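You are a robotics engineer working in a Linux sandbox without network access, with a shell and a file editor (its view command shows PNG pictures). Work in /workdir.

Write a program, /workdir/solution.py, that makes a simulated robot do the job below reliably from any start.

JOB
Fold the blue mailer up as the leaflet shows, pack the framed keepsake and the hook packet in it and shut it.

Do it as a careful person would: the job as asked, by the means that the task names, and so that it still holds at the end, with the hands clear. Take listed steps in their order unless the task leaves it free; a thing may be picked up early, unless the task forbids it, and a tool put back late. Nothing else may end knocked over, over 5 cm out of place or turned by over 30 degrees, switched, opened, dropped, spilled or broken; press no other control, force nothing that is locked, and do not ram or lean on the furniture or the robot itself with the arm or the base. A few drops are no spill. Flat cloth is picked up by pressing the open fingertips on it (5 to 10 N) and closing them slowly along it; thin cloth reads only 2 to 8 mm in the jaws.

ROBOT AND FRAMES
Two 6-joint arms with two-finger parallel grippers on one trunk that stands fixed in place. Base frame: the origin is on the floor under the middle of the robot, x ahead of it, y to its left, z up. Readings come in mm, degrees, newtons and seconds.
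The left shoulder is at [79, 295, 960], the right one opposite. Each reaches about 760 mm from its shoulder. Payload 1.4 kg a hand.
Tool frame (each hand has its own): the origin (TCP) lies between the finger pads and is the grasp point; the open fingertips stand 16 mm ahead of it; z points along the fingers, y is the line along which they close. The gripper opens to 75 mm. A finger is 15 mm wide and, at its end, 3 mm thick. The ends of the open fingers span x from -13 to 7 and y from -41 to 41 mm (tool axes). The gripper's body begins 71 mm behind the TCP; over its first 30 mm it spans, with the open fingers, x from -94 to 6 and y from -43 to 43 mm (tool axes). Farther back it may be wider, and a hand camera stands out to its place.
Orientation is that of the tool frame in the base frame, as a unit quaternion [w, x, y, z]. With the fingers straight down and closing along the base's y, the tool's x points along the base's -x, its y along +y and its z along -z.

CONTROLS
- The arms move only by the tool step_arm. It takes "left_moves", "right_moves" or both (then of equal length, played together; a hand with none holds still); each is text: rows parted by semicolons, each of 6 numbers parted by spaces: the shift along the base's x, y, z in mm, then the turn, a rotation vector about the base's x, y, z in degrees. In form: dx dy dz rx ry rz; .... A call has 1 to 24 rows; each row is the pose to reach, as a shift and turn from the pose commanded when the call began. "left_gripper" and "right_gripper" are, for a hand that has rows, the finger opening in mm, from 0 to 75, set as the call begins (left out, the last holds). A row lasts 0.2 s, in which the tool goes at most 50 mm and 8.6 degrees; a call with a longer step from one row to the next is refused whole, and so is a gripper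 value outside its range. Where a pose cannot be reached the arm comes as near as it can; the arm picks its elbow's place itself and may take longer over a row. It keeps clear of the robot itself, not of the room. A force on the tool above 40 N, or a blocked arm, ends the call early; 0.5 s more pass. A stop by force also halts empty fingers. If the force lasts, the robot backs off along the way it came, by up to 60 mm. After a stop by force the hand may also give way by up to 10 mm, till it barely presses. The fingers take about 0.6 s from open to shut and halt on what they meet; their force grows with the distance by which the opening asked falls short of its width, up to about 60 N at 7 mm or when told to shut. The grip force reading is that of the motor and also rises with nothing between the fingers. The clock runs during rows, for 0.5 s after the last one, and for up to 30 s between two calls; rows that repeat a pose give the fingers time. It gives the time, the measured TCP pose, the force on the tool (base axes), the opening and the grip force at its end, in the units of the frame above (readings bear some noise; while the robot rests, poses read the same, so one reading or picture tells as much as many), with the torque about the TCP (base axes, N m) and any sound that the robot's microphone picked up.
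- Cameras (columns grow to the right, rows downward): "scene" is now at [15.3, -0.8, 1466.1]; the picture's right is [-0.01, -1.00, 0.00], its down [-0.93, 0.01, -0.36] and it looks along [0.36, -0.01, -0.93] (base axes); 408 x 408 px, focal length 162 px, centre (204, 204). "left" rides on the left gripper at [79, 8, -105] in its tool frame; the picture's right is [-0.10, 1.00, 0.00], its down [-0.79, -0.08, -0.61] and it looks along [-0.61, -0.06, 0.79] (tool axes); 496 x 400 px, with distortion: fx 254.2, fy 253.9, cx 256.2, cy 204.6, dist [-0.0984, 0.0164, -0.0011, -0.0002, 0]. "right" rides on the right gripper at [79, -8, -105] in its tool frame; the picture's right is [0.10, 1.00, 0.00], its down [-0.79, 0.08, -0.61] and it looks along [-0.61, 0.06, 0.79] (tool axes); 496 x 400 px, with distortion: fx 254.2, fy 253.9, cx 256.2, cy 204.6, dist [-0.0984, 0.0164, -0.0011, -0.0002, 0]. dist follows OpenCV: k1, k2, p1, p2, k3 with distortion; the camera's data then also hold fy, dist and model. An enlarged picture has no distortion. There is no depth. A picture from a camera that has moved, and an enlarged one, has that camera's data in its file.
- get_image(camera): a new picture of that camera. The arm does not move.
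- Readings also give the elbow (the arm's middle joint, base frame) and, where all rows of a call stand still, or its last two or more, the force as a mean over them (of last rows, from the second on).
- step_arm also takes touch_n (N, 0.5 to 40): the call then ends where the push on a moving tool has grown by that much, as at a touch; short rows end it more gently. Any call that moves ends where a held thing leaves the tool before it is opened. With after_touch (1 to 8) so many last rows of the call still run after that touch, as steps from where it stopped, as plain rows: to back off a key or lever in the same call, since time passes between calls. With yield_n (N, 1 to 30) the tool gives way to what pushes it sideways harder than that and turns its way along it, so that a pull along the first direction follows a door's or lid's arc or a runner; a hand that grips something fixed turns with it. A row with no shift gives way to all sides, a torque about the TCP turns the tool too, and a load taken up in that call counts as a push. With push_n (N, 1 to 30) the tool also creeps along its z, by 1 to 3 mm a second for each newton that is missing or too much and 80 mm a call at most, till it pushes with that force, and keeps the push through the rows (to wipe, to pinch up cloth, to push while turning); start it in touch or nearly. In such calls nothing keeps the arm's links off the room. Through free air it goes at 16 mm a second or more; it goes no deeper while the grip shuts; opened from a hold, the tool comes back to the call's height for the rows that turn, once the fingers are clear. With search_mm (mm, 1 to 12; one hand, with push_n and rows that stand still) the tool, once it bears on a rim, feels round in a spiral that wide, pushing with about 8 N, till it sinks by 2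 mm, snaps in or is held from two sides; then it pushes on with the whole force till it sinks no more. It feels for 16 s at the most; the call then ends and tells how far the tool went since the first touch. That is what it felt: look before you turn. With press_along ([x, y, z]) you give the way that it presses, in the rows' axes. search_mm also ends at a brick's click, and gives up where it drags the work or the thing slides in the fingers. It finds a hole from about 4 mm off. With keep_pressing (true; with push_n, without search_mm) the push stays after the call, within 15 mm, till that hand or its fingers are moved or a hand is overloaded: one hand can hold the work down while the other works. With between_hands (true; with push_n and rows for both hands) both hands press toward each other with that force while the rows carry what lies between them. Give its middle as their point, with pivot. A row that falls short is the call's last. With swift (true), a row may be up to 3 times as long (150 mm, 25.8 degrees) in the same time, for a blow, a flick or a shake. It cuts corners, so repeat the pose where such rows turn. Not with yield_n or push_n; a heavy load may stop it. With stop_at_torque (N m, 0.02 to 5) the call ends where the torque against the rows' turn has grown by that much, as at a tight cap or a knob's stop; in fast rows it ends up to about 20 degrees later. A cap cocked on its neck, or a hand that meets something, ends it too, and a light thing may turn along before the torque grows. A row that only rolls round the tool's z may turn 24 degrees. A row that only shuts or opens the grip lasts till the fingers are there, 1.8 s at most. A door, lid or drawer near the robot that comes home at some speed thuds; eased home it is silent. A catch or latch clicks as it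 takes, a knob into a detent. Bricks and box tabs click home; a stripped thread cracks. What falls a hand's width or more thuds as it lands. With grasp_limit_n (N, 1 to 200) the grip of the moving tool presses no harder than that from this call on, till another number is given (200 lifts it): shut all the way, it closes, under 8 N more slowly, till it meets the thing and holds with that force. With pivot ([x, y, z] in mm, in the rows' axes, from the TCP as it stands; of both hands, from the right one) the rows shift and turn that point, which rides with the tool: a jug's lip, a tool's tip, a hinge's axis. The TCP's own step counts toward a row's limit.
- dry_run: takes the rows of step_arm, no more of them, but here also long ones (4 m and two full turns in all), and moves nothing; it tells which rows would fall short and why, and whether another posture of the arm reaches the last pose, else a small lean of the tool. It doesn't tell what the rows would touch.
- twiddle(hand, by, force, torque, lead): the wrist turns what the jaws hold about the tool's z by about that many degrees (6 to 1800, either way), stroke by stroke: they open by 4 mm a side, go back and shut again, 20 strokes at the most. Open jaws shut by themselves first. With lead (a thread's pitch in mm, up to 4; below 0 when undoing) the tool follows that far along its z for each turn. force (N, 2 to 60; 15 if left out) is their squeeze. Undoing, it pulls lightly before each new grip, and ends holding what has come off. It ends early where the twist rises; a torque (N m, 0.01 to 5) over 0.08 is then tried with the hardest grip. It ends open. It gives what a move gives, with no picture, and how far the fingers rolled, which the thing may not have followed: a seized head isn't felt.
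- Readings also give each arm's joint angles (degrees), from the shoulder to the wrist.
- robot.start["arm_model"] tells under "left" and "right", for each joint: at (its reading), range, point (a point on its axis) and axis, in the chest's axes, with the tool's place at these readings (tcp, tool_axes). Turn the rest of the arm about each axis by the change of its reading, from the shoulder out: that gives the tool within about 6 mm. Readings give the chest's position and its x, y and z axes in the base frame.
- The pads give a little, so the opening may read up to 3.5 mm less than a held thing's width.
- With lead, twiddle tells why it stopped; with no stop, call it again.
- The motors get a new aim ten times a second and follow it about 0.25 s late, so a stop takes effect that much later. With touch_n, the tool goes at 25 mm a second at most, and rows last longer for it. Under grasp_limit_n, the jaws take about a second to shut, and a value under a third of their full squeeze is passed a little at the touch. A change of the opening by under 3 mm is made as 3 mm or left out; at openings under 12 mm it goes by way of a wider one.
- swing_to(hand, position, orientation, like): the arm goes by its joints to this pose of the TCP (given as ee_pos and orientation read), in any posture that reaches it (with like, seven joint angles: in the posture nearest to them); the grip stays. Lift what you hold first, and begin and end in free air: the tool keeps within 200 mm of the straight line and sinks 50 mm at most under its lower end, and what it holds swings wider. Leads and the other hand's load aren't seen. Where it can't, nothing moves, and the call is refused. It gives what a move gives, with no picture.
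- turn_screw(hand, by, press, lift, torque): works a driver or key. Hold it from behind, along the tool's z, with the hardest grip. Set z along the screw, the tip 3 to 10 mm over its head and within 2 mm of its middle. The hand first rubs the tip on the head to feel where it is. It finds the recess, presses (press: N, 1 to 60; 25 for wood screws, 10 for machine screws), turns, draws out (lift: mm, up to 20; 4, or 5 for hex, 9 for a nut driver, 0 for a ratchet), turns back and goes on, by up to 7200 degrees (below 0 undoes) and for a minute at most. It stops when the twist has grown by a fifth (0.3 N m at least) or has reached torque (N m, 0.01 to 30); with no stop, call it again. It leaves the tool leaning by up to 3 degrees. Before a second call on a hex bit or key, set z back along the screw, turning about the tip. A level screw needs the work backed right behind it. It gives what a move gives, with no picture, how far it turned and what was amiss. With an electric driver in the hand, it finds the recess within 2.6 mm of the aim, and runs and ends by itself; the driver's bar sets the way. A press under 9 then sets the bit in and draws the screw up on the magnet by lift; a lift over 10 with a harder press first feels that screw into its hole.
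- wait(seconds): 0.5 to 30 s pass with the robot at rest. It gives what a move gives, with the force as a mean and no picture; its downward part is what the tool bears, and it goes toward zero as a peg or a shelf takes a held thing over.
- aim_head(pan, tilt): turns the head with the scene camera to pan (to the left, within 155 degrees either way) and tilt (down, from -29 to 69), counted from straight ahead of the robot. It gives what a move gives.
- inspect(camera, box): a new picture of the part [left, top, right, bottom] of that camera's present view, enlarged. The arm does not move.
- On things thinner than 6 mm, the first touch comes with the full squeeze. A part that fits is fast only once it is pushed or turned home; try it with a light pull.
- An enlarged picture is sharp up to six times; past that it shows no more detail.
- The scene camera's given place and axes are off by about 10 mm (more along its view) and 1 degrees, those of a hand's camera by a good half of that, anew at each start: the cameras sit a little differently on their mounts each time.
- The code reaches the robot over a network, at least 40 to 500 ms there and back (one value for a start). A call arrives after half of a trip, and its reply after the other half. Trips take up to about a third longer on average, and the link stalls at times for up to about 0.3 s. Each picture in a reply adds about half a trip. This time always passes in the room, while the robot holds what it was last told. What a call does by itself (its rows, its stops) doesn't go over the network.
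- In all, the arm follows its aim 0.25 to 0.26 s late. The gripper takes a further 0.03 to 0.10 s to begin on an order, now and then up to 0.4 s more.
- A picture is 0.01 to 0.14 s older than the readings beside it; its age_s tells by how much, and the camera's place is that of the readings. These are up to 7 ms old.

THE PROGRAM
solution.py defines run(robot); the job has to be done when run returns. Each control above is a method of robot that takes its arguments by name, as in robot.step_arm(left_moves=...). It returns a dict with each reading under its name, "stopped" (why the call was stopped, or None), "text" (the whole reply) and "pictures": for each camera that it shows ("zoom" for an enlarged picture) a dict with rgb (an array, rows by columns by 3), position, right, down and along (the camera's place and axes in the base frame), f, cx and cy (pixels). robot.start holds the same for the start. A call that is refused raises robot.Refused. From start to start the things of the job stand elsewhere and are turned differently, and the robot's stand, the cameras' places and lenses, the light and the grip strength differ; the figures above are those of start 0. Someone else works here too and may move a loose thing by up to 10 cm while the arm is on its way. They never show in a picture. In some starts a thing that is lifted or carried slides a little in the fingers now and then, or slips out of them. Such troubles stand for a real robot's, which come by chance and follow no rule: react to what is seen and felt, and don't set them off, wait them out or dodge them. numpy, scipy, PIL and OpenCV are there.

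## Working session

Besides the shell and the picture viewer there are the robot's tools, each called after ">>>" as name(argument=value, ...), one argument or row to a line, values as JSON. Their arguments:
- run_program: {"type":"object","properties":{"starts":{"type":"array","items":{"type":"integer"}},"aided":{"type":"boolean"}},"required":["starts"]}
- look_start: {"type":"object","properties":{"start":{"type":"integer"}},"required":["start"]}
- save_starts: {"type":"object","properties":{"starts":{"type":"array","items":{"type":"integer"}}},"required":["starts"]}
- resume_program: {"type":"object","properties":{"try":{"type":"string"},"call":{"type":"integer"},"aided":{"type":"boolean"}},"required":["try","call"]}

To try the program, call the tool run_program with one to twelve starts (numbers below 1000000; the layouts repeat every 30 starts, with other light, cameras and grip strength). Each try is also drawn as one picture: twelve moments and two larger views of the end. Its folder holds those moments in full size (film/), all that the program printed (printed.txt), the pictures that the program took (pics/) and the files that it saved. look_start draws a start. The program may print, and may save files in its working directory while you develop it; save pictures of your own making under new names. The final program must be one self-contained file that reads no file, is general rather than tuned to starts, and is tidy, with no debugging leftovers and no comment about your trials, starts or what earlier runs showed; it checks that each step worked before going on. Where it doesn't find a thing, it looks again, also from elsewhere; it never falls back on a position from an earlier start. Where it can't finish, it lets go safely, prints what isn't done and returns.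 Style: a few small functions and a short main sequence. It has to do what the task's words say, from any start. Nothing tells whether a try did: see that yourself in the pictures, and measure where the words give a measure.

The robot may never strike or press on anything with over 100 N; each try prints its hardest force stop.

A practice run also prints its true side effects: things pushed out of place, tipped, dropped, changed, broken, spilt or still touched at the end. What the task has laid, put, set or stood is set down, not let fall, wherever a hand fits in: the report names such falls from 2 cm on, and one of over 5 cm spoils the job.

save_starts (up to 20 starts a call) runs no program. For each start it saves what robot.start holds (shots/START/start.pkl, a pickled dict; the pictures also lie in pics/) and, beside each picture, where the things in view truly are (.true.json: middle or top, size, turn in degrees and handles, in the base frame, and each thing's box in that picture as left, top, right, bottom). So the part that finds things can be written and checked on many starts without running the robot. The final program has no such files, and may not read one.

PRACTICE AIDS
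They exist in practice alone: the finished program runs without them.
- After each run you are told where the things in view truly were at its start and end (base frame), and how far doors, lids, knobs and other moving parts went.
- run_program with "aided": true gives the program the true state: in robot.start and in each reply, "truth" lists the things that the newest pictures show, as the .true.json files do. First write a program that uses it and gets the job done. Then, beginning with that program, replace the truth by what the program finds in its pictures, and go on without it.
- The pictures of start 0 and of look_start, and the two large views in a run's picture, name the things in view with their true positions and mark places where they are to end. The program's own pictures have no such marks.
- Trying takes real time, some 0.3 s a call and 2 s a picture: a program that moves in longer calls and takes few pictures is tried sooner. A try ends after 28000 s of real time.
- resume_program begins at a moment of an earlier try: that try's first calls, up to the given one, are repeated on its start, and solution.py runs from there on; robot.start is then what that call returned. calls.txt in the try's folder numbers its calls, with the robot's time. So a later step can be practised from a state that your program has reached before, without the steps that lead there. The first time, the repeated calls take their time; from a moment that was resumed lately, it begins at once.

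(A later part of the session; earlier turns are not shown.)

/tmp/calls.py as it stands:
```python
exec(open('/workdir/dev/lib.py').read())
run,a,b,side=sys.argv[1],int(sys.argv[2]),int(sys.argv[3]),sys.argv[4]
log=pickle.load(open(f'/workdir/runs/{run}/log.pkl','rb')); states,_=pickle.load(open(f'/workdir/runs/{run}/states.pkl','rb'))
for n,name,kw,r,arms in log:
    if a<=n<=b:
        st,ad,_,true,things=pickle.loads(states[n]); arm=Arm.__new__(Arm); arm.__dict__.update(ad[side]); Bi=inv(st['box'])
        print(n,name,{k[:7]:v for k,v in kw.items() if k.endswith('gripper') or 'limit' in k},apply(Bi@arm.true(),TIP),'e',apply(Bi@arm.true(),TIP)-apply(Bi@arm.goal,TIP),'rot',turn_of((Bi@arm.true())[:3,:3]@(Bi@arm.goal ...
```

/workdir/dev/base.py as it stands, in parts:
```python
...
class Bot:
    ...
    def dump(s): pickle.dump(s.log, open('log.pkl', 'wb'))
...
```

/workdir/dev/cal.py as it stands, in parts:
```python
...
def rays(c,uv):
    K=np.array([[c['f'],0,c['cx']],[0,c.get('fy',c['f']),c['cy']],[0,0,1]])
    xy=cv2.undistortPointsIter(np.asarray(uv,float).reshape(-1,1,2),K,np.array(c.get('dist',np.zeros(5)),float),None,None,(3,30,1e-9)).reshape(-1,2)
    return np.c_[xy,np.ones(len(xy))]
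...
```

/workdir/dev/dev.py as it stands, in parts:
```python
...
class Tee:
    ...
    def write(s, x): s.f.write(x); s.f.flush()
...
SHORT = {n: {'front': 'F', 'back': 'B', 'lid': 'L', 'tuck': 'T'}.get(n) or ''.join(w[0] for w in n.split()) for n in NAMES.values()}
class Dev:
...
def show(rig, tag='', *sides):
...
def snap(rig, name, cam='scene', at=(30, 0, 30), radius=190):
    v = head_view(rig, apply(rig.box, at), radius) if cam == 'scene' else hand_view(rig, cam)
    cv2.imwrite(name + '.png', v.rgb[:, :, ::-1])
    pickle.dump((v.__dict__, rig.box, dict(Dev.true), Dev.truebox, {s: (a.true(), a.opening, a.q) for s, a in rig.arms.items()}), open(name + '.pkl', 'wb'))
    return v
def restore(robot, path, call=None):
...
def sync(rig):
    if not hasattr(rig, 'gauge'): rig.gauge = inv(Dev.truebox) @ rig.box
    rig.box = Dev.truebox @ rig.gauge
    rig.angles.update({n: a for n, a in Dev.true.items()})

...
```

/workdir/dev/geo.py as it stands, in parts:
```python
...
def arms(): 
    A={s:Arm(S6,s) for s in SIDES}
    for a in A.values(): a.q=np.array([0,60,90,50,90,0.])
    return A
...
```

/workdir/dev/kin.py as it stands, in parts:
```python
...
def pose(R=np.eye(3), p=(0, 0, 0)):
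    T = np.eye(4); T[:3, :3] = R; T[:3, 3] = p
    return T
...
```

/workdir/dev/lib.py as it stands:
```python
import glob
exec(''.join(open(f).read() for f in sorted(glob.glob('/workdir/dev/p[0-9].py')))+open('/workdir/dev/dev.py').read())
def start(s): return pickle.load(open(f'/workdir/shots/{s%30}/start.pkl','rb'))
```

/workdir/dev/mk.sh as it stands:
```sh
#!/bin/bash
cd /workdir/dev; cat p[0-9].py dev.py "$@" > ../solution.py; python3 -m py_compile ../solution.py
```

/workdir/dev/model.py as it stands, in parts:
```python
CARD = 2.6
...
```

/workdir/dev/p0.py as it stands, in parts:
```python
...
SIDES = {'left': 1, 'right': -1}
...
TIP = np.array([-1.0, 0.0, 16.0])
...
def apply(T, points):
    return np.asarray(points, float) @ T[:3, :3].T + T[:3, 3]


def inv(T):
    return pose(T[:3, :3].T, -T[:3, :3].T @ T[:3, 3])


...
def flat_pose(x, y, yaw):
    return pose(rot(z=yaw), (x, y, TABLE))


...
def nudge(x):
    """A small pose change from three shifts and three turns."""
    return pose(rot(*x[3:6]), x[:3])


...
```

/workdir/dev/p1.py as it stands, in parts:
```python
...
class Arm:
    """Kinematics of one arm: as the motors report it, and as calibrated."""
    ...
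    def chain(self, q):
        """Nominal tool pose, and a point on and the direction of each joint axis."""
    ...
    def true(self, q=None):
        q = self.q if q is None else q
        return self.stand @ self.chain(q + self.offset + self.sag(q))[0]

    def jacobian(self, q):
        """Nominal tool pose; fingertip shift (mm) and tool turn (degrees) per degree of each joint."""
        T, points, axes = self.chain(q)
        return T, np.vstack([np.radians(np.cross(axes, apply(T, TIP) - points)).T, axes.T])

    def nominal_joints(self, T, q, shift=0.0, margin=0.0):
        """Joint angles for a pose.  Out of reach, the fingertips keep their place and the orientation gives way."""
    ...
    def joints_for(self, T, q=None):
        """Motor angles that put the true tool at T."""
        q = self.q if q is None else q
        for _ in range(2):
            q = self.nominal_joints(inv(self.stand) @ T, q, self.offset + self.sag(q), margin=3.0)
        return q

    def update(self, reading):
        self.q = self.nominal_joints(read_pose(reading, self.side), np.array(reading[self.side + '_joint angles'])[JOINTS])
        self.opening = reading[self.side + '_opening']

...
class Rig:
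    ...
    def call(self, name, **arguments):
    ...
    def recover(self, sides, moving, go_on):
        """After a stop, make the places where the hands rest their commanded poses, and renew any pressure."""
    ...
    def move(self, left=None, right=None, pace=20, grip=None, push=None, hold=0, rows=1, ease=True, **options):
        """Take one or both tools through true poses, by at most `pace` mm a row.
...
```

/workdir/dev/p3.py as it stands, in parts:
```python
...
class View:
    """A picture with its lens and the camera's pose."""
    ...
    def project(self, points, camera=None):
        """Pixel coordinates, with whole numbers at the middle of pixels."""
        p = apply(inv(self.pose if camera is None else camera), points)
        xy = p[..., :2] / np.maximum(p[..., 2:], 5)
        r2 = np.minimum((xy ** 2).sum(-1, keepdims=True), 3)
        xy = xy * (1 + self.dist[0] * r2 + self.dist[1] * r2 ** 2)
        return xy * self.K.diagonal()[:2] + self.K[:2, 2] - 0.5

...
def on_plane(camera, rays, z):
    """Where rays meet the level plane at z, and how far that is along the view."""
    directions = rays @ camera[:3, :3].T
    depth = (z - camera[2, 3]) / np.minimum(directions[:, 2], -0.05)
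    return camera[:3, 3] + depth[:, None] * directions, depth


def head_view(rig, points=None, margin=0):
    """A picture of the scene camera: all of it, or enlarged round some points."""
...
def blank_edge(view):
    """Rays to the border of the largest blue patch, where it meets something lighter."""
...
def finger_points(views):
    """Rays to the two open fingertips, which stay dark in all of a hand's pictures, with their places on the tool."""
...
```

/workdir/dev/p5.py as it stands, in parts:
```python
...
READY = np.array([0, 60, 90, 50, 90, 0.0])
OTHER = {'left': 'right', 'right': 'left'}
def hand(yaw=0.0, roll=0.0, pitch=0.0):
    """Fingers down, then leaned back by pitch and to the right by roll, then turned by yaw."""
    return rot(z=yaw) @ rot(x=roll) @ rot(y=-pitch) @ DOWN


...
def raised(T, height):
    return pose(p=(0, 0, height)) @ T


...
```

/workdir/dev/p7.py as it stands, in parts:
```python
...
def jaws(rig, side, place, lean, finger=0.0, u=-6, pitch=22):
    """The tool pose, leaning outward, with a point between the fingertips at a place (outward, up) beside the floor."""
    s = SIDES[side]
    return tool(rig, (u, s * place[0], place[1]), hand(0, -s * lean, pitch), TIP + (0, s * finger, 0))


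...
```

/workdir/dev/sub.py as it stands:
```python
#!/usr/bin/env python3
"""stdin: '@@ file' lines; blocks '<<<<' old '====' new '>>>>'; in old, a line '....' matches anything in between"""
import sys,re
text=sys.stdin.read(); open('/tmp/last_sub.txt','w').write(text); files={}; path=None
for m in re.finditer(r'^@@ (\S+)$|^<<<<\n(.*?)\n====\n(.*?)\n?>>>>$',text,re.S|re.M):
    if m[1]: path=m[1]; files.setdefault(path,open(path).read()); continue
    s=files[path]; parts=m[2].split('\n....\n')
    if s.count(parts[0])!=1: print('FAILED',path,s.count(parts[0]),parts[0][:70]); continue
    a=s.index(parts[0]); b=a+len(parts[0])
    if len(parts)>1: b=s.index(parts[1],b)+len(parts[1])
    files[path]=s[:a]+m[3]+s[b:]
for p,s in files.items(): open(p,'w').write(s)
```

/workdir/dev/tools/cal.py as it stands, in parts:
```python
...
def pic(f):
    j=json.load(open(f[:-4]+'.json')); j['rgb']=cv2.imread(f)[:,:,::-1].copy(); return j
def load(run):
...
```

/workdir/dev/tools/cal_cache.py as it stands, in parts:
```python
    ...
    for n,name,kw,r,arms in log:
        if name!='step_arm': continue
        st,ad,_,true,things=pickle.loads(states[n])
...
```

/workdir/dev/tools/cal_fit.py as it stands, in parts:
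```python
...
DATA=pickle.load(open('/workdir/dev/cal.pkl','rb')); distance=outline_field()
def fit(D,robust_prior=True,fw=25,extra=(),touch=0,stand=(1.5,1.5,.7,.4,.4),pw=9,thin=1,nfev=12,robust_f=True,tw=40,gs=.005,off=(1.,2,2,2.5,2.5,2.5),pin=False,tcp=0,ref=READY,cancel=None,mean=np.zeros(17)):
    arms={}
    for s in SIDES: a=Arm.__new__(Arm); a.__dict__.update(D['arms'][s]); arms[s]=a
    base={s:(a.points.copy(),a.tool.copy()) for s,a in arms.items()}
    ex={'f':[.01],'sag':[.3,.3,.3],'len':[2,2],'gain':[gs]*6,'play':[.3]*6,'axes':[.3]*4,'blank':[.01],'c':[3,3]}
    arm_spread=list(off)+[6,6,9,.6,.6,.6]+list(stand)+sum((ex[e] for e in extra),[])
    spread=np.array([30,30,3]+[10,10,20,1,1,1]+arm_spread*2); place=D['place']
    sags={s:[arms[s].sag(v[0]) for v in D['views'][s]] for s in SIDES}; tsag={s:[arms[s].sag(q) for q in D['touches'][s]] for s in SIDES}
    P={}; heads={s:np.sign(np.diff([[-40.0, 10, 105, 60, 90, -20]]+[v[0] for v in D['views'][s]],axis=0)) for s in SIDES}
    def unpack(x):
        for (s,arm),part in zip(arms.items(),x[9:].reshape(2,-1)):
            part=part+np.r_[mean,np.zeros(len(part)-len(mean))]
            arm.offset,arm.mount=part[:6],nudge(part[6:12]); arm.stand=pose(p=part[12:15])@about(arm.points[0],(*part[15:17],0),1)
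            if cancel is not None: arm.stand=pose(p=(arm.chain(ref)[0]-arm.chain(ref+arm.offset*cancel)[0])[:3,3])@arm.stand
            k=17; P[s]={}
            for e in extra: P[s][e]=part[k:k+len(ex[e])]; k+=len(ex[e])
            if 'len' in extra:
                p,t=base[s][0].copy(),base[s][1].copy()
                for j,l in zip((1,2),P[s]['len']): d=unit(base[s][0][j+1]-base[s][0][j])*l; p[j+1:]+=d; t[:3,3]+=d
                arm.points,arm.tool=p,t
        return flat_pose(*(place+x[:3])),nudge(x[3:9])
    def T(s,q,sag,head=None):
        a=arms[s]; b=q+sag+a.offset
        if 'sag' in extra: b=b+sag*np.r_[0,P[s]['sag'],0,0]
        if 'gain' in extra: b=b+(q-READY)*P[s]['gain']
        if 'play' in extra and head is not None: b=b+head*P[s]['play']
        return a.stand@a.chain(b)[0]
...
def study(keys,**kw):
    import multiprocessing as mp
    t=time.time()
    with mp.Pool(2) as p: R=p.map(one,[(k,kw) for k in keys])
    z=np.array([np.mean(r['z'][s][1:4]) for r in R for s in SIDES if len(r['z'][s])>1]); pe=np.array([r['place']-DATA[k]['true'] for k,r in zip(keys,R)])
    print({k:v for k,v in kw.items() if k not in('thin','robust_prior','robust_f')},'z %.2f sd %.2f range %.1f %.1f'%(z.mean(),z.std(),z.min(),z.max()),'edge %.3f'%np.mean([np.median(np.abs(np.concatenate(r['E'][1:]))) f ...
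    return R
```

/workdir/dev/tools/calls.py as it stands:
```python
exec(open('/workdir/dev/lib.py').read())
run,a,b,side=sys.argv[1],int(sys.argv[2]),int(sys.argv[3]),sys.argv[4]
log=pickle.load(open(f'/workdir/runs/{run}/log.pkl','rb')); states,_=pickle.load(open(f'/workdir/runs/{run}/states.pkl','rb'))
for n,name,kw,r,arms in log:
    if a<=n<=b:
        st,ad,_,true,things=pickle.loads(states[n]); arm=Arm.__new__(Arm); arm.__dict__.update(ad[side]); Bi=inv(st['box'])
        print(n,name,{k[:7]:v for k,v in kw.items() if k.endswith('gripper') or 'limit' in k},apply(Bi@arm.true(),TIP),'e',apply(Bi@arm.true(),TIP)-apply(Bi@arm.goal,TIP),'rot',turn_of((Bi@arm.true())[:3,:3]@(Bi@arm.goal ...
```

```bash
cd /workdir/dev; cat > /tmp/s.py <<'E'
exec(open('/workdir/dev/tools/cal_fit.py').read()); __name__='x'; exec(open('/workdir/dev/tools/cal.py').read())
R=pickle.load(open('/tmp/R.pkl','rb')); ims=[]
for k,s in (('325','left'),('312','left'),('308','right')):
    k=[x for x in R if x.endswith(k)][0]; r=R[k]
    rig,views,scene,log,states=load(k); a=Arm.__new__(Arm); a.__dict__.update(r['arms'][s])
    E=r['E'][1:][(0 if s=='left' else 9):][:9]; i=int(np.argmax([np.median(np.abs(e)) for e in E])); v=views[s][i]
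    print(k,[ (tuple(np.round(w.q).astype(int).tolist()),round(float(np.median(np.abs(e))),1)) for w,e in zip(views[s],E)])
    v.pose=a.true(v.q)@v.seat@a.mount; im=v.rgb[:,:,::-1].copy()
    y,x=np.mgrid[:400,:496]; p,d=on_plane(inv(flat_pose(*r['place']))@v.pose,v.rays(np.dstack([x,y]).astype(float)),CARD)
    im[(np.abs(distance(p)/d*254)<.6).reshape(400,496)]=(0,0,255); ims.append(im)
cv2.imwrite('/tmp/a.png',np.hstack(ims))
E
python3 /tmp/s.py
```

```text
088_start325 [((-5, 9, 122, 30, 89, -42), 0.5), ((32, 27, 112, 11, 96, -67), 0.9), ((26, 46, 86, 62, 128, -12), 1.0), ((54, 11, 130, 53, 125, 29), 1.6), ((31, 9, 129, 6, 78, 78), 0.9), ((2, 28, 108, 26, 52, 95), 0.5), ((31, 65, 40, 48, 91, 100), 10.5), ((-3, 43, 89, 68, 75, 24), 0.6), ((8, 56, 54, 62, 77, -63), 2.3)]
088_start312 [((-5, 9, 121, 30, 89, -42), 0.6), ((19, 40, 93, 22, 129, -49), 0.8), ((8, 56, 55, 62, 76, -63), 1.1), ((-10, 41, 70, 57, 77, 43), 0.6), ((24, 54, 57, 53, 112, 69), 0.4), ((55, 37, 98, 68, 124, 52), 0.9), ((22, 27, 113, 1, 77, 81), 2.4), ((-5, 19, 116, 45, 51, 59), 1.8), ((3, 69, 42, 52, 56, 99), 7.2)]
082_start308 [((14, 12, 121, 42, 51, -2), 0.4), ((49, 36, 87, 38, 79, 29), 0.6), ((63, 58, 42, 64, 117, 5), 0.6), ((22, 56, 53, 61, 69, -28), 0.7), ((38, 23, 123, -4, 101, -57), 2.6), ((32, 48, 92, -6, 54, 82), 1.2), ((61, 23, 129, -19, 93, 86), 6.9), ((63, 41, 72, 56, 103, 93), 0.9), ((36, 70, 43, 33, 52, 98), 2.4)]
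```

View /tmp/a.png

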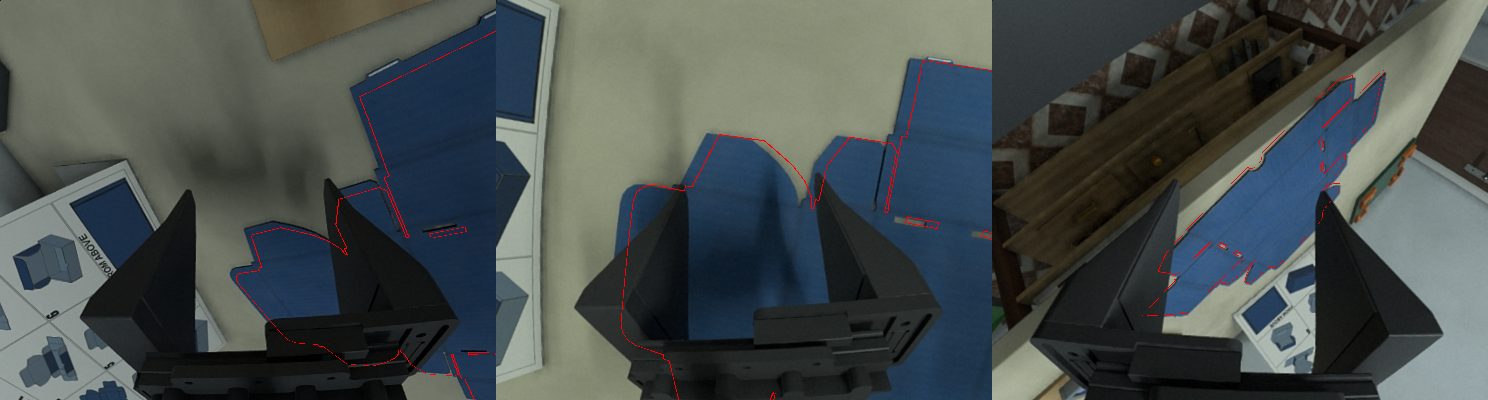

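```bash
cd /workdir/dev; python3 - <<'E'
s=open('tools/cal_fit.py').read()
s=s.replace("mean=np.zeros(17)):","mean=np.zeros(17),lam=None,drop=0):")
s=s.replace("            if cancel is not None: arm.stand=","            if lam is not None: arm.c=(arm.chain(ref)[0]-arm.chain(ref+arm.offset*cancel)[0])[:3,3]\n            elif cancel is not None: arm.stand=")
s=s.replace("        if 'sag' in extra: b=","        if lam is not None: b=b+pinv(s,q)@a.c\n        if 'sag' in extra: b=")
s=s.replace("    def T(s,q,sag,head=None):","""    cache={}
    def pinv(s,q):
        key=(s,q.tobytes())
        if key not in cache:
            J=arms[s].jacobian(q)[1]*np.array([1,1,1,17.45,17.45,17.45])[:,None]; cache[key]=(J.T@np.linalg.inv(J@J.T+(lam*17.45)**2*np.eye(6)))[:,:3]
        return cache[key]
    def T(s,q,sag,head=None):""")
s=s.replace("    arms={}\n","    arms={}\n    if drop: D={**D,'views':{s:[v for v in vs if v[0][2]>drop] for s,vs in D['views'].items()}}\n")
open('tools/cal_fit.py','w').write(s)
E
cat > /tmp/s.py <<'E'
exec(open('/workdir/dev/tools/cal_fit.py').read())
keys=[k for k in DATA if k[-3:] in('325','295','312','222','192','308','218','302','303','300','230','249')]
H=(0,10,100,70,90,0.); np.set_printoptions(precision=1)
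for kw in (dict(),dict(lam=0.),dict(lam=.02),dict(lam=.05),dict(drop=50)):
    R=study(keys,thin=3,robust_prior=False,robust_f=4,off=(1,2,2,4,3,4),cancel=(0,0,0,1,1,1),ref=np.array(H),stand=(3,3,1,.4,.4),**kw)
    print('  worst view',np.array([max(np.median(np.abs(e)) for e in r['E'] if len(e)) for r in R]),'\n  z',np.array([np.mean(r['z'][s][1:4]) for r in R for s in SIDES]))
E
timeout 575 python3 /tmp/s.py 2>/dev/null | sed "s/'off'.*0\.\]), //; s/np.float64//g"
```

```text
{'stand': (3, 3, 1, 0.4, 0.4)} z 3.02 sd 1.19 range 0.6 5.4 edge 0.870 fing 0.53 place sd [3.1 4. ] 38s
  worst view [ 7.6  8.8  9.   2.7  1.6  7.   2.3  2.7  2.7  6.9  7.2 10.5] 
  z [1.7 3.8 4.3 4.4 2.6 1.6 0.6 2.9 5.4 3.4 2.3 2.7 4.2 1.8 4.4 2.8 4.1 2.6 4.6 2.4 2.5 3.7 1.1 2.7]
{'stand': (3, 3, 1, 0.4, 0.4), 'lam': 0.0} z 3.01 sd 1.06 range 0.5 5.5 edge 0.850 fing 0.56 place sd [2.3 2.3] 37s
  worst view [4.2 3.1 4.6 2.5 1.7 5.3 2.3 4.1 2.8 6.7 4.8 4.6] 
  z [1.6 3.  4.3 3.5 2.7 2.  0.5 2.8 5.5 3.3 2.  2.6 4.  1.8 4.2 3.3 4.  2.8 4.4 2.5 2.6 3.7 2.3 2.7]
{'stand': (3, 3, 1, 0.4, 0.4), 'lam': 0.02} z 3.05 sd 1.07 range 0.6 5.5 edge 0.838 fing 0.57 place sd [1.9 2.2] 39s
  worst view [5.2 5.5 4.6 2.5 1.6 6.3 2.3 3.7 2.7 6.8 4.7 4.2] 
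  z [1.6 3.9 4.4 3.5 2.7 1.9 0.6 2.9 5.5 3.4 2.4 2.4 4.1 2.  4.2 2.7 4.  2.6 4.4 2.4 2.6 3.7 2.7 2.7]
{'stand': (3, 3, 1, 0.4, 0.4), 'lam': 0.05} z 3.17 sd 0.99 range 1.1 5.4 edge 0.845 fing 0.55 place sd [1.8 1.9] 38s
  worst view [5.3 7.2 4.7 3.2 1.9 6.2 2.2 2.1 2.5 7.4 4.5 4.4] 
  z [1.9 3.5 4.5 3.  3.  2.  1.1 3.1 5.4 3.7 3.2 2.2 4.4 2.5 3.7 3.3 3.9 2.3 4.5 2.  2.6 3.8 4.  2.7]
{'stand': (3, 3, 1, 0.4, 0.4), 'drop': 50} z 2.91 sd 1.34 range 0.6 5.0 edge 0.740 fing 0.45 place sd [2.7 2.5] 30s
  worst view [1.6 1.5 2.1 2.7 1.6 1.4 2.  0.9 3.1 7.  2.1 2.8] 
  z [1.5 1.4 4.4 2.7 2.4 0.7 0.6 3.4 5.  3.3 2.4 3.8 4.2 4.2 4.4 3.9 4.1 2.8 4.8 1.7 2.2 1.4 0.9 3.5]
```

```bash
cd /workdir/dev; cat > /tmp/s.py <<'E'
exec(open('/workdir/dev/tools/cal_fit.py').read()); __name__='x'; exec(open('/workdir/dev/tools/cal.py').read())
D0=DATA['088_start313']; D=dict(D0); d='/workdir/runs/087_start313'; D['views']={}; D['fingers']={}
for s in SIDES:
    a=Arm.__new__(Arm); a.__dict__.update(D0['arms'][s]); vs=[]
    for f,o in zip(sorted(glob.glob(d+f'/pics/*_{s}.png'))[1:10],D0['views'][s]):
        v=View(pic(f)); v.seat=o[1]; v.q=a.nominal_joints(v.pose@inv(v.seat),o[0]); vs.append(v)
    D['views'][s]=[(v.q,v.seat,blank_edge(v),v.K[0,0]) for v in vs]; D['fingers'][s]=finger_points(vs)
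sc=View(pic(sorted(glob.glob(d+'/pics/*_zoom.png'))[0])); D['scene']=(sc.pose,blank_edge(sc),sc.K[0,0])
NEW=dict(robust_prior=False,robust_f=4,off=(1,2,2,4,3,4),cancel=(0,0,0,1,1,1),ref=np.array((0,10,100,70,90,0.)),stand=(3,3,1,.4,.4))
def rel(r,D,q,s):
    cam=D['scene'][0]@nudge(r['x'][3:9]); return apply(inv(flat_pose(*r['place']))@r['arms'][s].true(q),TIP)
for name,X in (('087',D),('088',D0)):
    o,n=fit(X,thin=2),fit(X,thin=2,**NEW)
    for s,k in SIDES.items():
        q=o['arms'][s].joints_for(flat_pose(395,90,0)@pose(hand(0,0,22),(-6,100*k,40)),READY)
        print(name,s,'old',rel(o,X,q,s),'new-old',rel(n,X,q,s)-rel(o,X,q,s))
E
python3 /tmp/s.py; grep -n "==\|click" ../runs/088_start313/out.txt | sed -n 8,16p; grep -n "locking\|click" ../runs/088_start312/out.txt; cat tools/rw3.py
```

```text
087 left old [11.6 48.1 25.5] new-old [-0.6  0.5  1.2]
087 right old [ -56.9 -139.9   25.5] new-old [-0.4 -0.1  0.3]
088 left old [11.2 48.  25.5] new-old [-0.4  0.2  1.1]
088 right old [ -57.3 -140.    25.5] new-old [-0.3 -0.1  0.3]
34:== locking the right wall 244
35:   NOTE 280 heard: click, click
36:#283 clicks 2 | F=88 B=88 rfe=90 ro=90 rr=81? ri=98
38:== locking the left wall 288
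40:   NOTE 314 heard: click, click
41:#317 clicks 4 | F=89 B=89 lbe=90? lo=90 lr=81? li=98
43:== pressing the side walls home 322
45:== pressing the side walls home 337
47:== packing the goods 352
35:== locking the right wall 311
38:#372 clicks 0 | d(-2 0 0) F=86 B=85 rfe=90 rbe=90? ro=90 rr=76? ri=103
43:== locking the right wall 388
44:   NOTE 422 heard: click, click
45:#425 clicks 2 | d(-2 -1 0) F=88 B=88 rr=80? ri=99
47:== locking the left wall 430
48:   NOTE 452 heard: click, click
49:#455 clicks 4 | F=89 B=89 lfe=90 lbe=90? lo=90 lr=81? li=99
exec(open('/workdir/dev/lib.py').read())
for d in sorted(sum([glob.glob('/workdir/runs/'+g) for g in sys.argv[1:]],[])):
    try: states,_=pickle.load(open(d+'/states.pkl','rb')); log=pickle.load(open(d+'/log.pkl','rb'))
    except Exception: continue
    cl=[(x[0],x[3]['text'].count('click')) for x in log if 'click' in x[3]['text']]
    if not cl: continue
    t=pickle.loads(states[max(states)])[3]
    print(d.split('runs/')[1].replace('start',''),' '.join('%d×%d'%c for c in cl),'|',' | '.join('%.1f %.1f %.1f'%(t.get(s+' outer',0),t.get(s+' rim',0),t.get(s+' inner',0)) for s in ('right','left')))
```

```bash
cd /workdir/dev; cat > tools/lk.py <<'E'
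exec(open('/workdir/dev/lib.py').read())
import collections; C=collections.Counter(); out=[]
for d in sorted(sum([glob.glob('/workdir/runs/'+g) for g in sys.argv[1:]],[]),key=lambda d:int(d.split('start')[1])%30):
    try: states,_=pickle.load(open(d+'/states.pkl','rb')); log=pickle.load(open(d+'/log.pkl','rb'))
    except Exception: continue
    if log[0][0]!=1: continue
    k=0; line=[]
    for n,name,kw,r,_ in log:
        if kw.get('grasp_limit_n')==45: k+=1
        if 'click' in r['text']:
            s='left' if 'left_moves' in kw else 'right'; f=-pickle.loads(states[n])[1][s]['push'][2]
            line.append('%s%d:%d'%(s[0],k,f)); C[(k,int(f))]+=1; k=0
    if line: out.append('%d(%s) %s'%(int(d.split('start')[1])%30,d.split('start')[1],' '.join(line)))
print('; '.join(out)); print(sorted(C.items()))
E
python3 tools/lk.py '088*' '082*' '077*' '063*' '062*' '061*'; python3 tools/calls.py 088_start312 336 372 right ro rr ri | sed -E 's/step_arm //; s/ +/ /g; s/np.float64//' | cut -c1-150
```

```text
0(300) r1:24 l1:24; 1(301) r1:19 l1:0; 1(241) r1:8 l1:14; 2(302) r1:8 l1:0; 2(242) r1:8 l1:14; 3(303) r1:19 l1:14; 3(243) r1:14 l1:0; 4(304) r1:19 l1:0; 5(305) r1:14 l1:19; 5(245) r3:0 l1:19; 6(306) r1:24 l1:0; 6(246) r1:24 l2:14; 7(307) r1:14 l1:8; 7(217) r1:8 l1:14; 8(308) r4:0 l2:14; 8(248) r3:14 l2:14; 8(218) r1:24 l1:19; 9(309) r1:24 l2:19; 9(249) r1:24 l1:14; 11(251) r1:14 l1:8; 12(312) r4:19 l1:0; 12(252) r5:14 l1:0; 12(222) r2:14 l1:0; 13(313) r1:19 l1:0; 13(223) r1:14 l2:8; 14(224) r1:19 l1:8; 16(226) r1:24 l1:19; 17(227) r1:14 l1:19; 18(228) r1:14 l1:0; 20(320) r2:19 l1:14; 20(230) r1:14 l4:0; 21(321) r1:24 l1:19; 22(322) r1:24 l1:0; 22(232) r2:24 l1:0; 23(323) r1:14 l1:8; 23(263) r1:19 l1:19; 23(233) r1:19 l1:19; 24(324) r1:14 l1:0; 24(264) r1:19 l1:0; 24(234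) r1:14 l1:0; 25(295) r2:19 l1:0
[((1, 0), 16), ((1, 8), 8), ((1, 14), 17), ((1, 19), 16), ((1, 24), 10), ((2, 8), 1), ((2, 14), 4), ((2, 19), 3), ((2, 24), 1), ((3, 0), 1), ((3, 14), 1), ((4, 0), 2), ((4, 19), 1), ((5, 14), 1)]
336 {'right_g': (58.17915379451294)} [ -0.7 -83.7 60.9] e [ 5.3 -4.1 4.1] rot [ 0. -0.7 -0.9] F [-5. -6. 3.] p [0. 0. 0.] o58 ro=90 rr=71 ri=12
337 {'right_g': (51.94858042850919)} [ -0.1 -80. 51.6] e [ 5.9 -0.8 8.1] rot [ 0.5 -0.8 -0.3] F [-6. -7. 2.] p [0. 0. 0.] o52 ro=90 rr=90 ri=13
338 {'right_g': (40.48299860865095)} [ 0.4 -83.8 42.5] e [ 6.4 1. 13.3] rot [ 0.8 -1.6 -0.1] F [-5. -7. 5.] p [0. 0. 0.] o41 ro=90 rr=95 ri=28
339 {'right_g': 26} [ 2.1 -92.2 37.5] e [ 8.1 -0.2 15.5] rot [-0.1 -1.9 -0.1] F [-1. 0. 0.] p [ 0. 0. -3.] o26 ro=90 rr=97 ri=51
340 swing_to {} [ 2.1 -92.2 37.5] e [ 8.1 -0.2 15.5] rot [-0.1 -1.9 -0.1] F [-0. -1. 2.] p [ 0. 0. -3.] o26 ro=90 rr=97 ri=51
341 swing_to {} [ 2.3 -92.4 37.6] e [ 8.3 -0.4 15.6] rot [-0.1 -1.9 -0.2] F [-1. 0. 1.] p [ 0. 0. -3.] o26 ro=90 rr=97 ri=50
342 {} [ 2.4 -92.2 37.6] e [ 8.4 -0.2 15.6] rot [-0.1 -2.1 -0.2] F [-1. 0. 1.] p [ 0. 0. -3.] o26 ro=90 rr=97 ri=50
343 {'right_g': 26} [ 2. -92.7 33.9] e [ 8. -0.7 11.9] rot [ 0.1 -1.9 -0. ] F [3. 3. 3.] p [ 0. 0. -3.] o26 ro=90 rr=98 ri=53
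344 {'grasp_l': 45, 'right_g': 0} [ 1.1 -95.7 31.1] e [7.1 4.3 6.1] rot [ 1.7 -1. -0.2] F [4. 6. 0.] p [0. 0. 0.] o18 ro=89 rr=86 ri=77
345 {'grasp_l': 200, 'right_g': 14} [ -0.6 -95.2 29.4] e [5.4 4.8 4.4] rot [ 1.6 -0.7 -0.3] F [ 1. -2. 6.] p [0. 0. 0.] o18 ro=89 rr=86 ri=78
346 {'grasp_l': 12, 'right_g': 0} [ -0.6 -95.6 29.3] e [5.4 4.4 4.3] rot [ 1.5 -0.7 -0.2] F [ 1. -1. 5.] p [0. 0. 0.] o18 ro=89 rr=86 ri=78
347 {} [ -2.1 -95.5 27.3] e [3.9 4.5 6.3] rot [ 1.5 -0.6 -0.1] F [ 2. 1. 15.] p [ 0. 0. -8.] o18 ro=88 rr=86 ri=78
348 {} [ -4.4 -96.4 25.3] e [1.6 3.6 4.3] rot [ 1.1 -0. 0. ] F [-1. -2. 21.] p [ 0. 0. -14.] o18 ro=88 rr=86 ri=78
349 {} [ -6.8 -97.8 21.9] e [-0.8 2.2 0.9] rot [0.9 0.3 0.1] F [ 0. -0. 25.] p [ 0. 0. -19.] o18 ro=88 rr=86 ri=78
350 {} [ -8.8 -98.9 15.9] e [-2.8 1.1 -5.1] rot [0. 1.2 0.1] F [ 1. -0. 26.] p [ 0. 0. -24.] o18 ro=88 rr=86 ri=79
351 {} [ 0.2 -95.3 30.1] e [6.2 4.7 5.1] rot [ 1.4 -1. -0.2] F [-1. -2. -4.] p [0. 0. 0.] o18 ro=88 rr=85 ri=79
352 {'grasp_l': 200, 'right_g': 20} [ -2.3 -95.4 27.9] e [3.7 4.6 2.9] rot [ 0.9 -0.9 0.1] F [-1. -2. 3.] p [0. 0. 0.] o19 ro=88 rr=85 ri=79
353 {'grasp_l': 45, 'right_g': 0} [ -2.3 -95.3 27.9] e [3.7 4.7 2.9] rot [ 0.9 -0.7 0.1] F [-1. -3. 6.] p [0. 0. 0.] o17 ro=90 rr=78 ri=88
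354 {'grasp_l': 200, 'right_g': 14} [ -0.8 -96. 28.8] e [5.2 4. 3.8] rot [ 0.9 -0.9 -0.2] F [-0. -1. 1.] p [0. 0. 0.] o17 ro=90 rr=77 ri=90
355 swing_to {} [ -0.8 -96. 28.8] e [0. 0. 0.] rot [0. 0. 0.] F [0. 0. 2.] p [0. 0. 0.] o17 ro=90 rr=77 ri=90
356 {'grasp_l': 16, 'right_g': 0} [ -2.3 -95.8 28.1] e [3.7 4.2 3.1] rot [ 0.8 -0.7 -0. ] F [-0. -1. 5.] p [0. 0. 0.] o16 ro=90 rr=77 ri=90
357 {} [ -3.8 -95.6 25.5] e [2.2 4.4 4.5] rot [ 0.9 -0.5 0.1] F [-0. -1. 12.] p [ 0. 0. -8.] o16 ro=90 rr=77 ri=90
358 {} [ -6.2 -97. 23.4] e [-0.2 3. 2.4] rot [ 0.5 -0.1 0.2] F [ 1. 1. 20.] p [ 0. 0. -14.] o16 ro=89 rr=77 ri=91
359 {} [ -6.8 -99.8 20.8] e [-0.8 0.2 -0.2] rot [ 0.2 0.4 -0.1] F [-0. -0. 25.] p [ 0. 0. -19.] o16 ro=89 rr=77 ri=91
360 {} [-10.3 -99.8 13.8] e [-4.3 0.2 -7.2] rot [-0.1 0.9 0.3] F [-0. -0. 28.] p [ 0. 0. -24.] o16 ro=89 rr=77 ri=91
361 {} [ -0.5 -96.8 28.1] e [5.5 3.2 3.1] rot [ 0.9 -1.1 -0.1] F [-1. -2. -4.] p [0. 0. 0.] o16 ro=89 rr=77 ri=92
362 {'grasp_l': 200, 'right_g': 20} [ -2.6 -94.6 28.2] e [3.4 5.4 3.2] rot [ 0.9 -0.6 0.1] F [-5. -7. 2.] p [0. 0. 0.] o20 ro=88 rr=80 ri=84
363 {'grasp_l': 45, 'right_g': 0} [ -1.4 -99.6 30.4] e [4.6 0.4 5.4] rot [ 0.3 -1. -0. ] F [ 3. 4. -0.] p [0. 0. 0.] o9 ro=90 rr=69 ri=110
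364 {'grasp_l': 200, 'right_g': 14} [ -6.7 -98.6 24.7] e [-0.7 1.4 -0.3] rot [ 0.7 -0.1 -0.1] F [-2. -3. 2.] p [0. 0. 0.] o14 ro=89 rr=69 ri=106
365 {'grasp_l': 20, 'right_g': 0} [ -6.1 -99.5 25.3] e [-0.1 0.5 0.3] rot [ 0.2 -0.3 -0. ] F [-4. -5. 1.] p [0. 0. 0.] o9 ro=90 rr=68 ri=111
366 {} [ -7.7 -99.2 22.6] e [-1.7 0.8 1.6] rot [0.2 0.2 0.3] F [-4. -4. 12.] p [ 0. 0. -8.] o9 ro=90 rr=68 ri=111
367 {} [ -6.7 -101.3 21.4] e [-0.7 -1.3 0.4] rot [-0.4 0.4 0. ] F [-4. -3. 18.] p [ 0. 0. -14.] o9 ro=90 rr=69 ri=110
368 {} [ -8.5 -102.4 20.7] e [-2.5 -2.4 -0.3] rot [-0.2 0.3 0.1] F [ 4. 3. 18.] p [ 0. 0. -19.] o9 ro=90 rr=69 ri=110
369 {} [ -12.2 -104.5 13.5] e [-6.2 -4.5 -7.5] rot [-1.4 1.6 0.1] F [-0. 0. 26.] p [ 0. 0. -24.] o9 ro=90 rr=71 ri=108
370 {} [ -3.5 -101.2 26.4] e [ 2.5 -1.2 1.4] rot [ 0. -0.8 -0.2] F [-0. 1. -4.] p [0. 0. 0.] o9 ro=89 rr=72 ri=107
371 {'grasp_l': 200, 'right_g': 20} [ -7.2 -99.5 25.3] e [-1.2 0.5 0.3] rot [0. 0.1 0.1] F [-4. -6. 1.] p [0. 0. 0.] o20 ro=89 rr=75 ri=103
372 {} [ -11.5 -240.1 169.2] e [-1.5 -0.1 -0.8] rot [-0.2 0.2 -0.1] F [5. 2. 0.] p [0. 0. 0.] o20 ro=89 rr=75 ri=102
```

```bash
cd /workdir/dev; ./sub.py <<'E'
@@ p3.py
<<<<
        x, y = np.round(views[0].project(point, views[0].seat)).astype(int) - 35
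        window = cv2.resize(light[y:y + 70, x:x + 70], None, fx=4, fy=4, interpolation=cv2.INTER_CUBIC)
====
        x, y = np.round(views[0].project(point, views[0].seat)).astype(int) - 50
        window = cv2.resize(light[y:y + 100, x:x + 100], None, fx=4, fy=4, interpolation=cv2.INTER_CUBIC)
>>>>
<<<<
        if 2 < top < 250:
====
        if 2 < top < 370 and top + sizes[finger, 3] == len(window):
>>>>
E
cat > /tmp/f.py <<'E'
exec(open('/workdir/dev/tools/cal_fit.py').read()); __name__='x'; exec(open('/workdir/dev/tools/cal.py').read())
ds=[]
for k,D in DATA.items():
    rig,views,scene,log,states=load(k)
    for s in SIDES:
        f=finger_points(views[s]); o=D['fingers'][s]
        if len(f)!=2 or len(o)!=2: print(k,s,len(f),len(o)); continue
        d=np.array([254*(a[0]-b[0])[:2] for a,b in zip(f,o)]).ravel(); ds.append(d)
        if np.abs(d).max()>.6: print(k,s,d)
        D['fingers'][s]=f
print(np.median(ds,axis=0)); pickle.dump(DATA,open('/workdir/dev/cal.pkl','wb'))
E
python3 /tmp/f.py
cat > /tmp/s.py <<'E'
exec(open('/workdir/dev/tools/cal_fit.py').read())
keys=list(DATA)
H=(0,10,100,70,90,0.); np.set_printoptions(precision=1)
for kw in (dict(),dict(lam=.05),dict(lam=.08),dict(lam=.05,extra=('gain',)),dict(extra=('gain',)),dict(lam=.05,extra=('f',)),dict(lam=.05,extra=('gain','f'))):
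    R=study(keys,thin=3,robust_prior=False,robust_f=4,off=(1,2,2,4,3,4),cancel=(0,0,0,1,1,1),ref=np.array(H),stand=(3,3,1,.4,.4),**kw)
E
(python3 /tmp/s.py 2>/dev/null | sed -u "s/'off'.*0\.\]), //; s/np.float64//g" > /tmp/s.out &) 
cat > e75.py <<'E'
def borrowed(robot, run_, call, holder):
    """state of another try on the same start; the holder arm is left alone"""
    robot.start = {**robot.wait(seconds=0.5)}
    rig = restore(robot, run_, call); rig.call('wait', seconds=0.5)
    side = OTHER[holder]
    rig.recover([side], [side], False)
    head_view(rig, apply(rig.box, (0, 0, 30)), 190); sync(rig)
    return rig
def wall(rig, side, tag):
    head_view(rig, apply(rig.box, (0, 0, 30)), 190); a = rig.arms[side]
    print(tag, 'clicks', rig.clicks, 'o%.1f' % a.opening, apply(inv(rig.box) @ a.true(), TIP), np.round(rig.reading[side + '_ft_force']), ' '.join('%s=%.1f%s' % (SHORT[n], Dev.true[n], '' if n in Dev.fresh else '?') for n in [side + ' outer', side + ' rim', side + ' inner', 'front', 'back']))
E
cat > e76.py <<'E'
def main(robot):
    rig = borrowed(robot, '088_start313', 312, 'right'); side = 'left'
    show(rig); wall(rig, side, 'start'); snap(rig, 'a'); snap(rig, 'b', 'left'); snap(rig, 'c', 'right')
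    astride = jaws(rig, side, (100, 25), 0)
    for force in (8, 14, 19, 24, 29):
        rig.move(left=raised(astride, -4), push={side: (0, 0, -force)}, hold=2); wall(rig, side, force)
    snap(rig, 'd', 'right')
E
./mk.sh e75.py e76.py
```

```text
063_start252 left [-0.9 -1.   0.   0. ]
063_start252 right [-42.1  40.5   0.1   0.3]
[0. 0. 0. 0.]
```

>>> resume_program(
  try="087_start313",
  call=349,
  aided=true,
)

```text
start 313: the program ran to its end; ended at 851 s after 19 calls; force stops 0; side effects: mailer is still touched; mailer left side is still touched; mailer left inner is still touched; mailer lid is still touched; picture: runs/089_start313/film.png
truly, at the start (base frame, mm): blue mailer middle [402.0, 137.0, 741.0], turned -71.0 degrees; framed keepsake middle [450.0, -352.0, 754.0], turned -137.0 degrees; blue mailer inside top [406.0, 138.0, 743.0], turned -71.0 degrees; hook packet middle [385.0, -270.0, 754.0], turned -146.0 degrees; blue mailer front wall middle [316.0, 107.0, 741.0], turned to 0.0 degrees (shut 90.0, open 0.0); blue mailer left front ear middle [275.0, 228.0, 741.0], turned to -0.0 degrees (shut 90.0, open 0.0); blue mailer right front ear middle [358.0, -13.0, 741.0], turned to -0.0 degrees (shut 90.0, open 0.0); blue mailer left outer wall middle [359.0, 263.0, 741.0], turned to 0.0 degrees (shut 90.0, open 0.0); blue mailer right outer wall middle [446.0, 10.0, 741.0], turned to 0.0 degrees (shut 90.0, open 0.0); blue mailer left wall top middle [348.0, 295.0, 741.0], turned to 0.0 degrees (shut 90.0, open 0.0); blue mailer back wall middle [490.0, 167.0, 741.0], turned to -0.0 degrees (shut 90.0, open 0.0); blue mailer right wall top middle [457.0, -22.0, 741.0], turned to 0.0 degrees (shut 90.0,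 open 0.0); blue mailer left inner wall middle [337.0, 327.0, 741.0], turned to 0.0 degrees (shut 90.0, open 0.0); blue mailer left back ear middle [447.0, 287.0, 741.0], turned to 0.0 degrees (shut 90.0, open 0.0); blue mailer right back ear middle [530.0, 46.0, 741.0], turned to 0.0 degrees (shut 90.0, open 0.0); blue mailer right inner wall middle [468.0, -53.0, 741.0], turned to 0.0 degrees (shut 90.0, open 0.0)
truly, at the end (base frame, mm): blue mailer middle [395.0, 90.0, 741.0], turned -89.0 degrees; blue mailer inside top [399.0, 90.0, 743.0], turned -89.0 degrees; blue mailer left inner wall middle [393.0, 178.0, 774.0], turned to 72.7 degrees (shut 90.0, open 0.0); blue mailer left outer wall middle [393.0, 194.0, 772.0], turned to 89.0 degrees (shut 90.0, open 0.0); blue mailer left wall top middle [393.0, 191.0, 803.0], turned to 90.8 degrees (shut 90.0, open 0.0); blue mailer left front ear middle [358.0, 189.0, 772.0], turned to 89.5 degrees (shut 90.0, open 0.0); blue mailer right front ear middle [361.0, -11.0, 772.0], turned to 89.5 degrees (shut 90.0, open 0.0); blue mailer right inner wall middle [396.0, -7.0, 774.0], turned to 98.9 degrees (shut 90.0, open 0.0); blue mailer right outer wall middle [396.0, -14.0, 772.0], turned to 89.6 degrees (shut 90.0, open 0.0); blue mailer front wall middle [332.0, 89.0, 772.0], turned to 87.9 degrees (shut 90.0, open 0.0); blue mailer right wall top middle [396.0, -10.0, 803.0], turned to 80.3 degrees (shut 90.0, open 0.0); blue mailer right back ear middle [432.0, -10.0, 772.0], turned to 89.5 degrees (shut 90.0, open 0.0); blue mailer back wall middle [457.0, 91.0, 772.0], turned to 87.4 degrees (shut 90.0, open 0.0); blue mailer left lid wing middle [458.0, 205.0, 863.0], turned to -0.6 degrees (shut 90.0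, open 0.0); blue mailer lid middle [460.0, 91.0, 862.0], turned to 1.3 degrees (shut 90.0, open 0.0); blue mailer right lid wing middle [462.0, -24.0, 864.0], turned to 1.3 degrees (shut 90.0, open 0.0)
truly, parts that move: blue mailer front wall turns from 90 (shut) to 0 (open) degrees: 0 at the start, 0 to 143.7 on the way, 87.9 at the end; blue mailer left front ear turns from 90 (shut) to 0 (open) degrees: -0 at the start, -20.5 to 148.4 on the way, 89.5 at the end; blue mailer right front ear turns from 90 (shut) to 0 (open) degrees: -0 at the start, -20.5 to 143.3 on the way, 89.5 at the end; blue mailer left outer wall turns from 90 (shut) to 0 (open) degrees: 0 at the start, 0 to 90.4 on the way, 89 at the end; blue mailer right outer wall turns from 90 (shut) to 0 (open) degrees: 0 at the start, 0 to 90.4 on the way, 89.6 at the end; blue mailer left wall top turns from 90 (shut) to 0 (open) degrees: 0 at the start, 0 to 99.6 on the way, 90.8 at the end; blue mailer back wall turns from 90 (shut) to 0 (open) degrees: -0 at the start, -0.9 to 144.7 on the way, 87.4 at the end; blue mailer right wall top turns from 90 (shut) to 0 (open) degrees: 0 at the start, -0.1 to 98.3 on the way, 80.3 at the end
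```

```bash
cd /workdir/runs/089_start313; cat out.txt; cat /tmp/s.out; python3 - <<'E'
import cv2,numpy as np
ims=[cv2.resize(cv2.imread(f'{n}.png'),(620,500)) for n in 'abcd']
cv2.imwrite('/tmp/a.png',np.vstack([np.hstack(ims[:2]),np.hstack(ims[2:])]))
E
sed -n 1,40p /workdir/dev/p2.py
```

```text
#315  | F=88 B=88? lfe=90 lbe=90 lo=90 lr=89 li=74 rfe=90 rbe=90 ro=90 rr=80 ri=99
start clicks 2 o15.3 [ 8.1 95.9 42.8] [-1.  1.  4.] lo=90.0 lr=89.0 li=73.9 F=87.9 B=87.6?
8 clicks 2 o15.6 [ 5.9 96.1 38.6] [-5.  2. 26.] lo=89.9 lr=89.2 li=73.7 F=87.9 B=87.6?
14 clicks 2 o15.6 [ 3.1 96.6 34.6] [-3.  2. 29.] lo=89.9 lr=89.2 li=73.7 F=87.9 B=87.6?
19 clicks 2 o18.0 [ 0.9 96.4 26.2] [-3.  2. 28.] lo=89.1 lr=91.4 li=71.7 F=87.9 B=87.6?
24 clicks 2 o18.0 [-0.3 97.4 25.2] [-0.  1. 30.] lo=89.0 lr=91.4 li=71.8 F=87.9 B=87.6?
29 clicks 2 o20.1 [-1.  96.3 18.2] [-1. -0. 27.] lo=89.0 lr=90.9 li=72.6 F=87.9 B=87.4
real 39 s
{'stand': (3, 3, 1, 0.4, 0.4)} z 3.21 sd 0.87 range 0.6 5.4 edge 0.782 fing 0.68 place sd [2.2 2.4] 210s
{'stand': (3, 3, 1, 0.4, 0.4), 'lam': 0.05} z 3.25 sd 0.79 range 1.1 5.4 edge 0.791 fing 0.65 place sd [2.1 2.3] 225s
{'stand': (3, 3, 1, 0.4, 0.4), 'lam': 0.08} z 3.30 sd 0.80 range 1.6 5.4 edge 0.815 fing 0.62 place sd [3.2 2.9] 230s
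{'stand': (3, 3, 1, 0.4, 0.4), 'lam': 0.05, 'extra': ('gain',)} z 3.54 sd 0.88 range 0.4 5.6 edge 0.647 fing 0.43 place sd [1.9 2.4] 291s
{'stand': (3, 3, 1, 0.4, 0.4), 'extra': ('gain',)} z 3.64 sd 0.82 range 1.6 5.6 edge 0.644 fing 0.40 place sd [2.8 2.9] 283s

# ---------------------------------------------------------------- the mailer

CARD = 2.8


def mirrored(half):
    """Close an outline given for the left half of the blank."""
    return half + [(u, -v) for u, v in reversed(half)]


def blank_panels():
    """name -> (parent panel, point on the crease, crease axis, outline in the flat blank)."""
    notch = [(-121.5 + 10.5 * cosd(a), 10.5 * sind(a)) for a in (15, 45, 90)]
    corner = [(276.5 + 20 * sind(a), 67 + 20 * cosd(a)) for a in (0, 30, 60, 90)]
    panels = {'floor': (None, (0, 0), (0, 0), mirrored([(-61.5, 103.2), (61.5, 103.2)])),
              'front': ('floor', (-61.5, 0), (0, 1), mirrored(notch + [(-121.5, 100), (-61.5, 100)])),
              'back': ('floor', (61.5, 0), (0, -1), mirrored([(61.5, 100), (122.5, 100)])),
              'lid': ('back', (122.5, 0), (0, -1), mirrored([(122.5, 92), (242.5, 92)])),
              'tuck': ('lid', (242.5, 0), (0, -1), mirrored([(242.5, 87)] + corner))}
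    ear = [(64, 100), (64, 152), (68.5, 157), (103.5, 157), (118, 131), (119.5, 100)]
    wing = [(124.5, 92), (126, 101), (134, 114), (147, 126), (175, 143.5), (217, 143.5), (235.5, 92)]
    paired = {'front ear': ('front', 100, [(-u, v) for u, v in ear]),
              'back ear': ('back', 100, ear),
              'outer': ('floor', 103.2, [(-62, 103.2), (-62, 164.3), (62, 164.3), (62, 103.2)]),
              'rim': ('outer', 164.3, [(-58, 164.3), (-58, 171), (58, 171), (58, 164.3)]),
              'inner': ('rim', 171, [(-58, 171), (-55, 229.8), (55, 229.8), (58, 171)]),
              'wing': ('lid', 92, wing)}
    for side, s in SIDES.items():
        for name, (parent, at, outline) in paired.items():
            parent = f'{side} {parent}' if parent in paired else parent
            panels[f'{side} {name}'] = (parent, (0, s * at), (s, 0), [(u, s * v) for u, v in outline])
    return panels


PANELS = blank_panels()
SLOTS = [[(t * u, s * v) for u, v in ((19, 94.5), (45, 94.5), (45, 99), (19, 99))] for s in (1, -1) for t in (1, -1)]


def panel_frames(box, angles):
```

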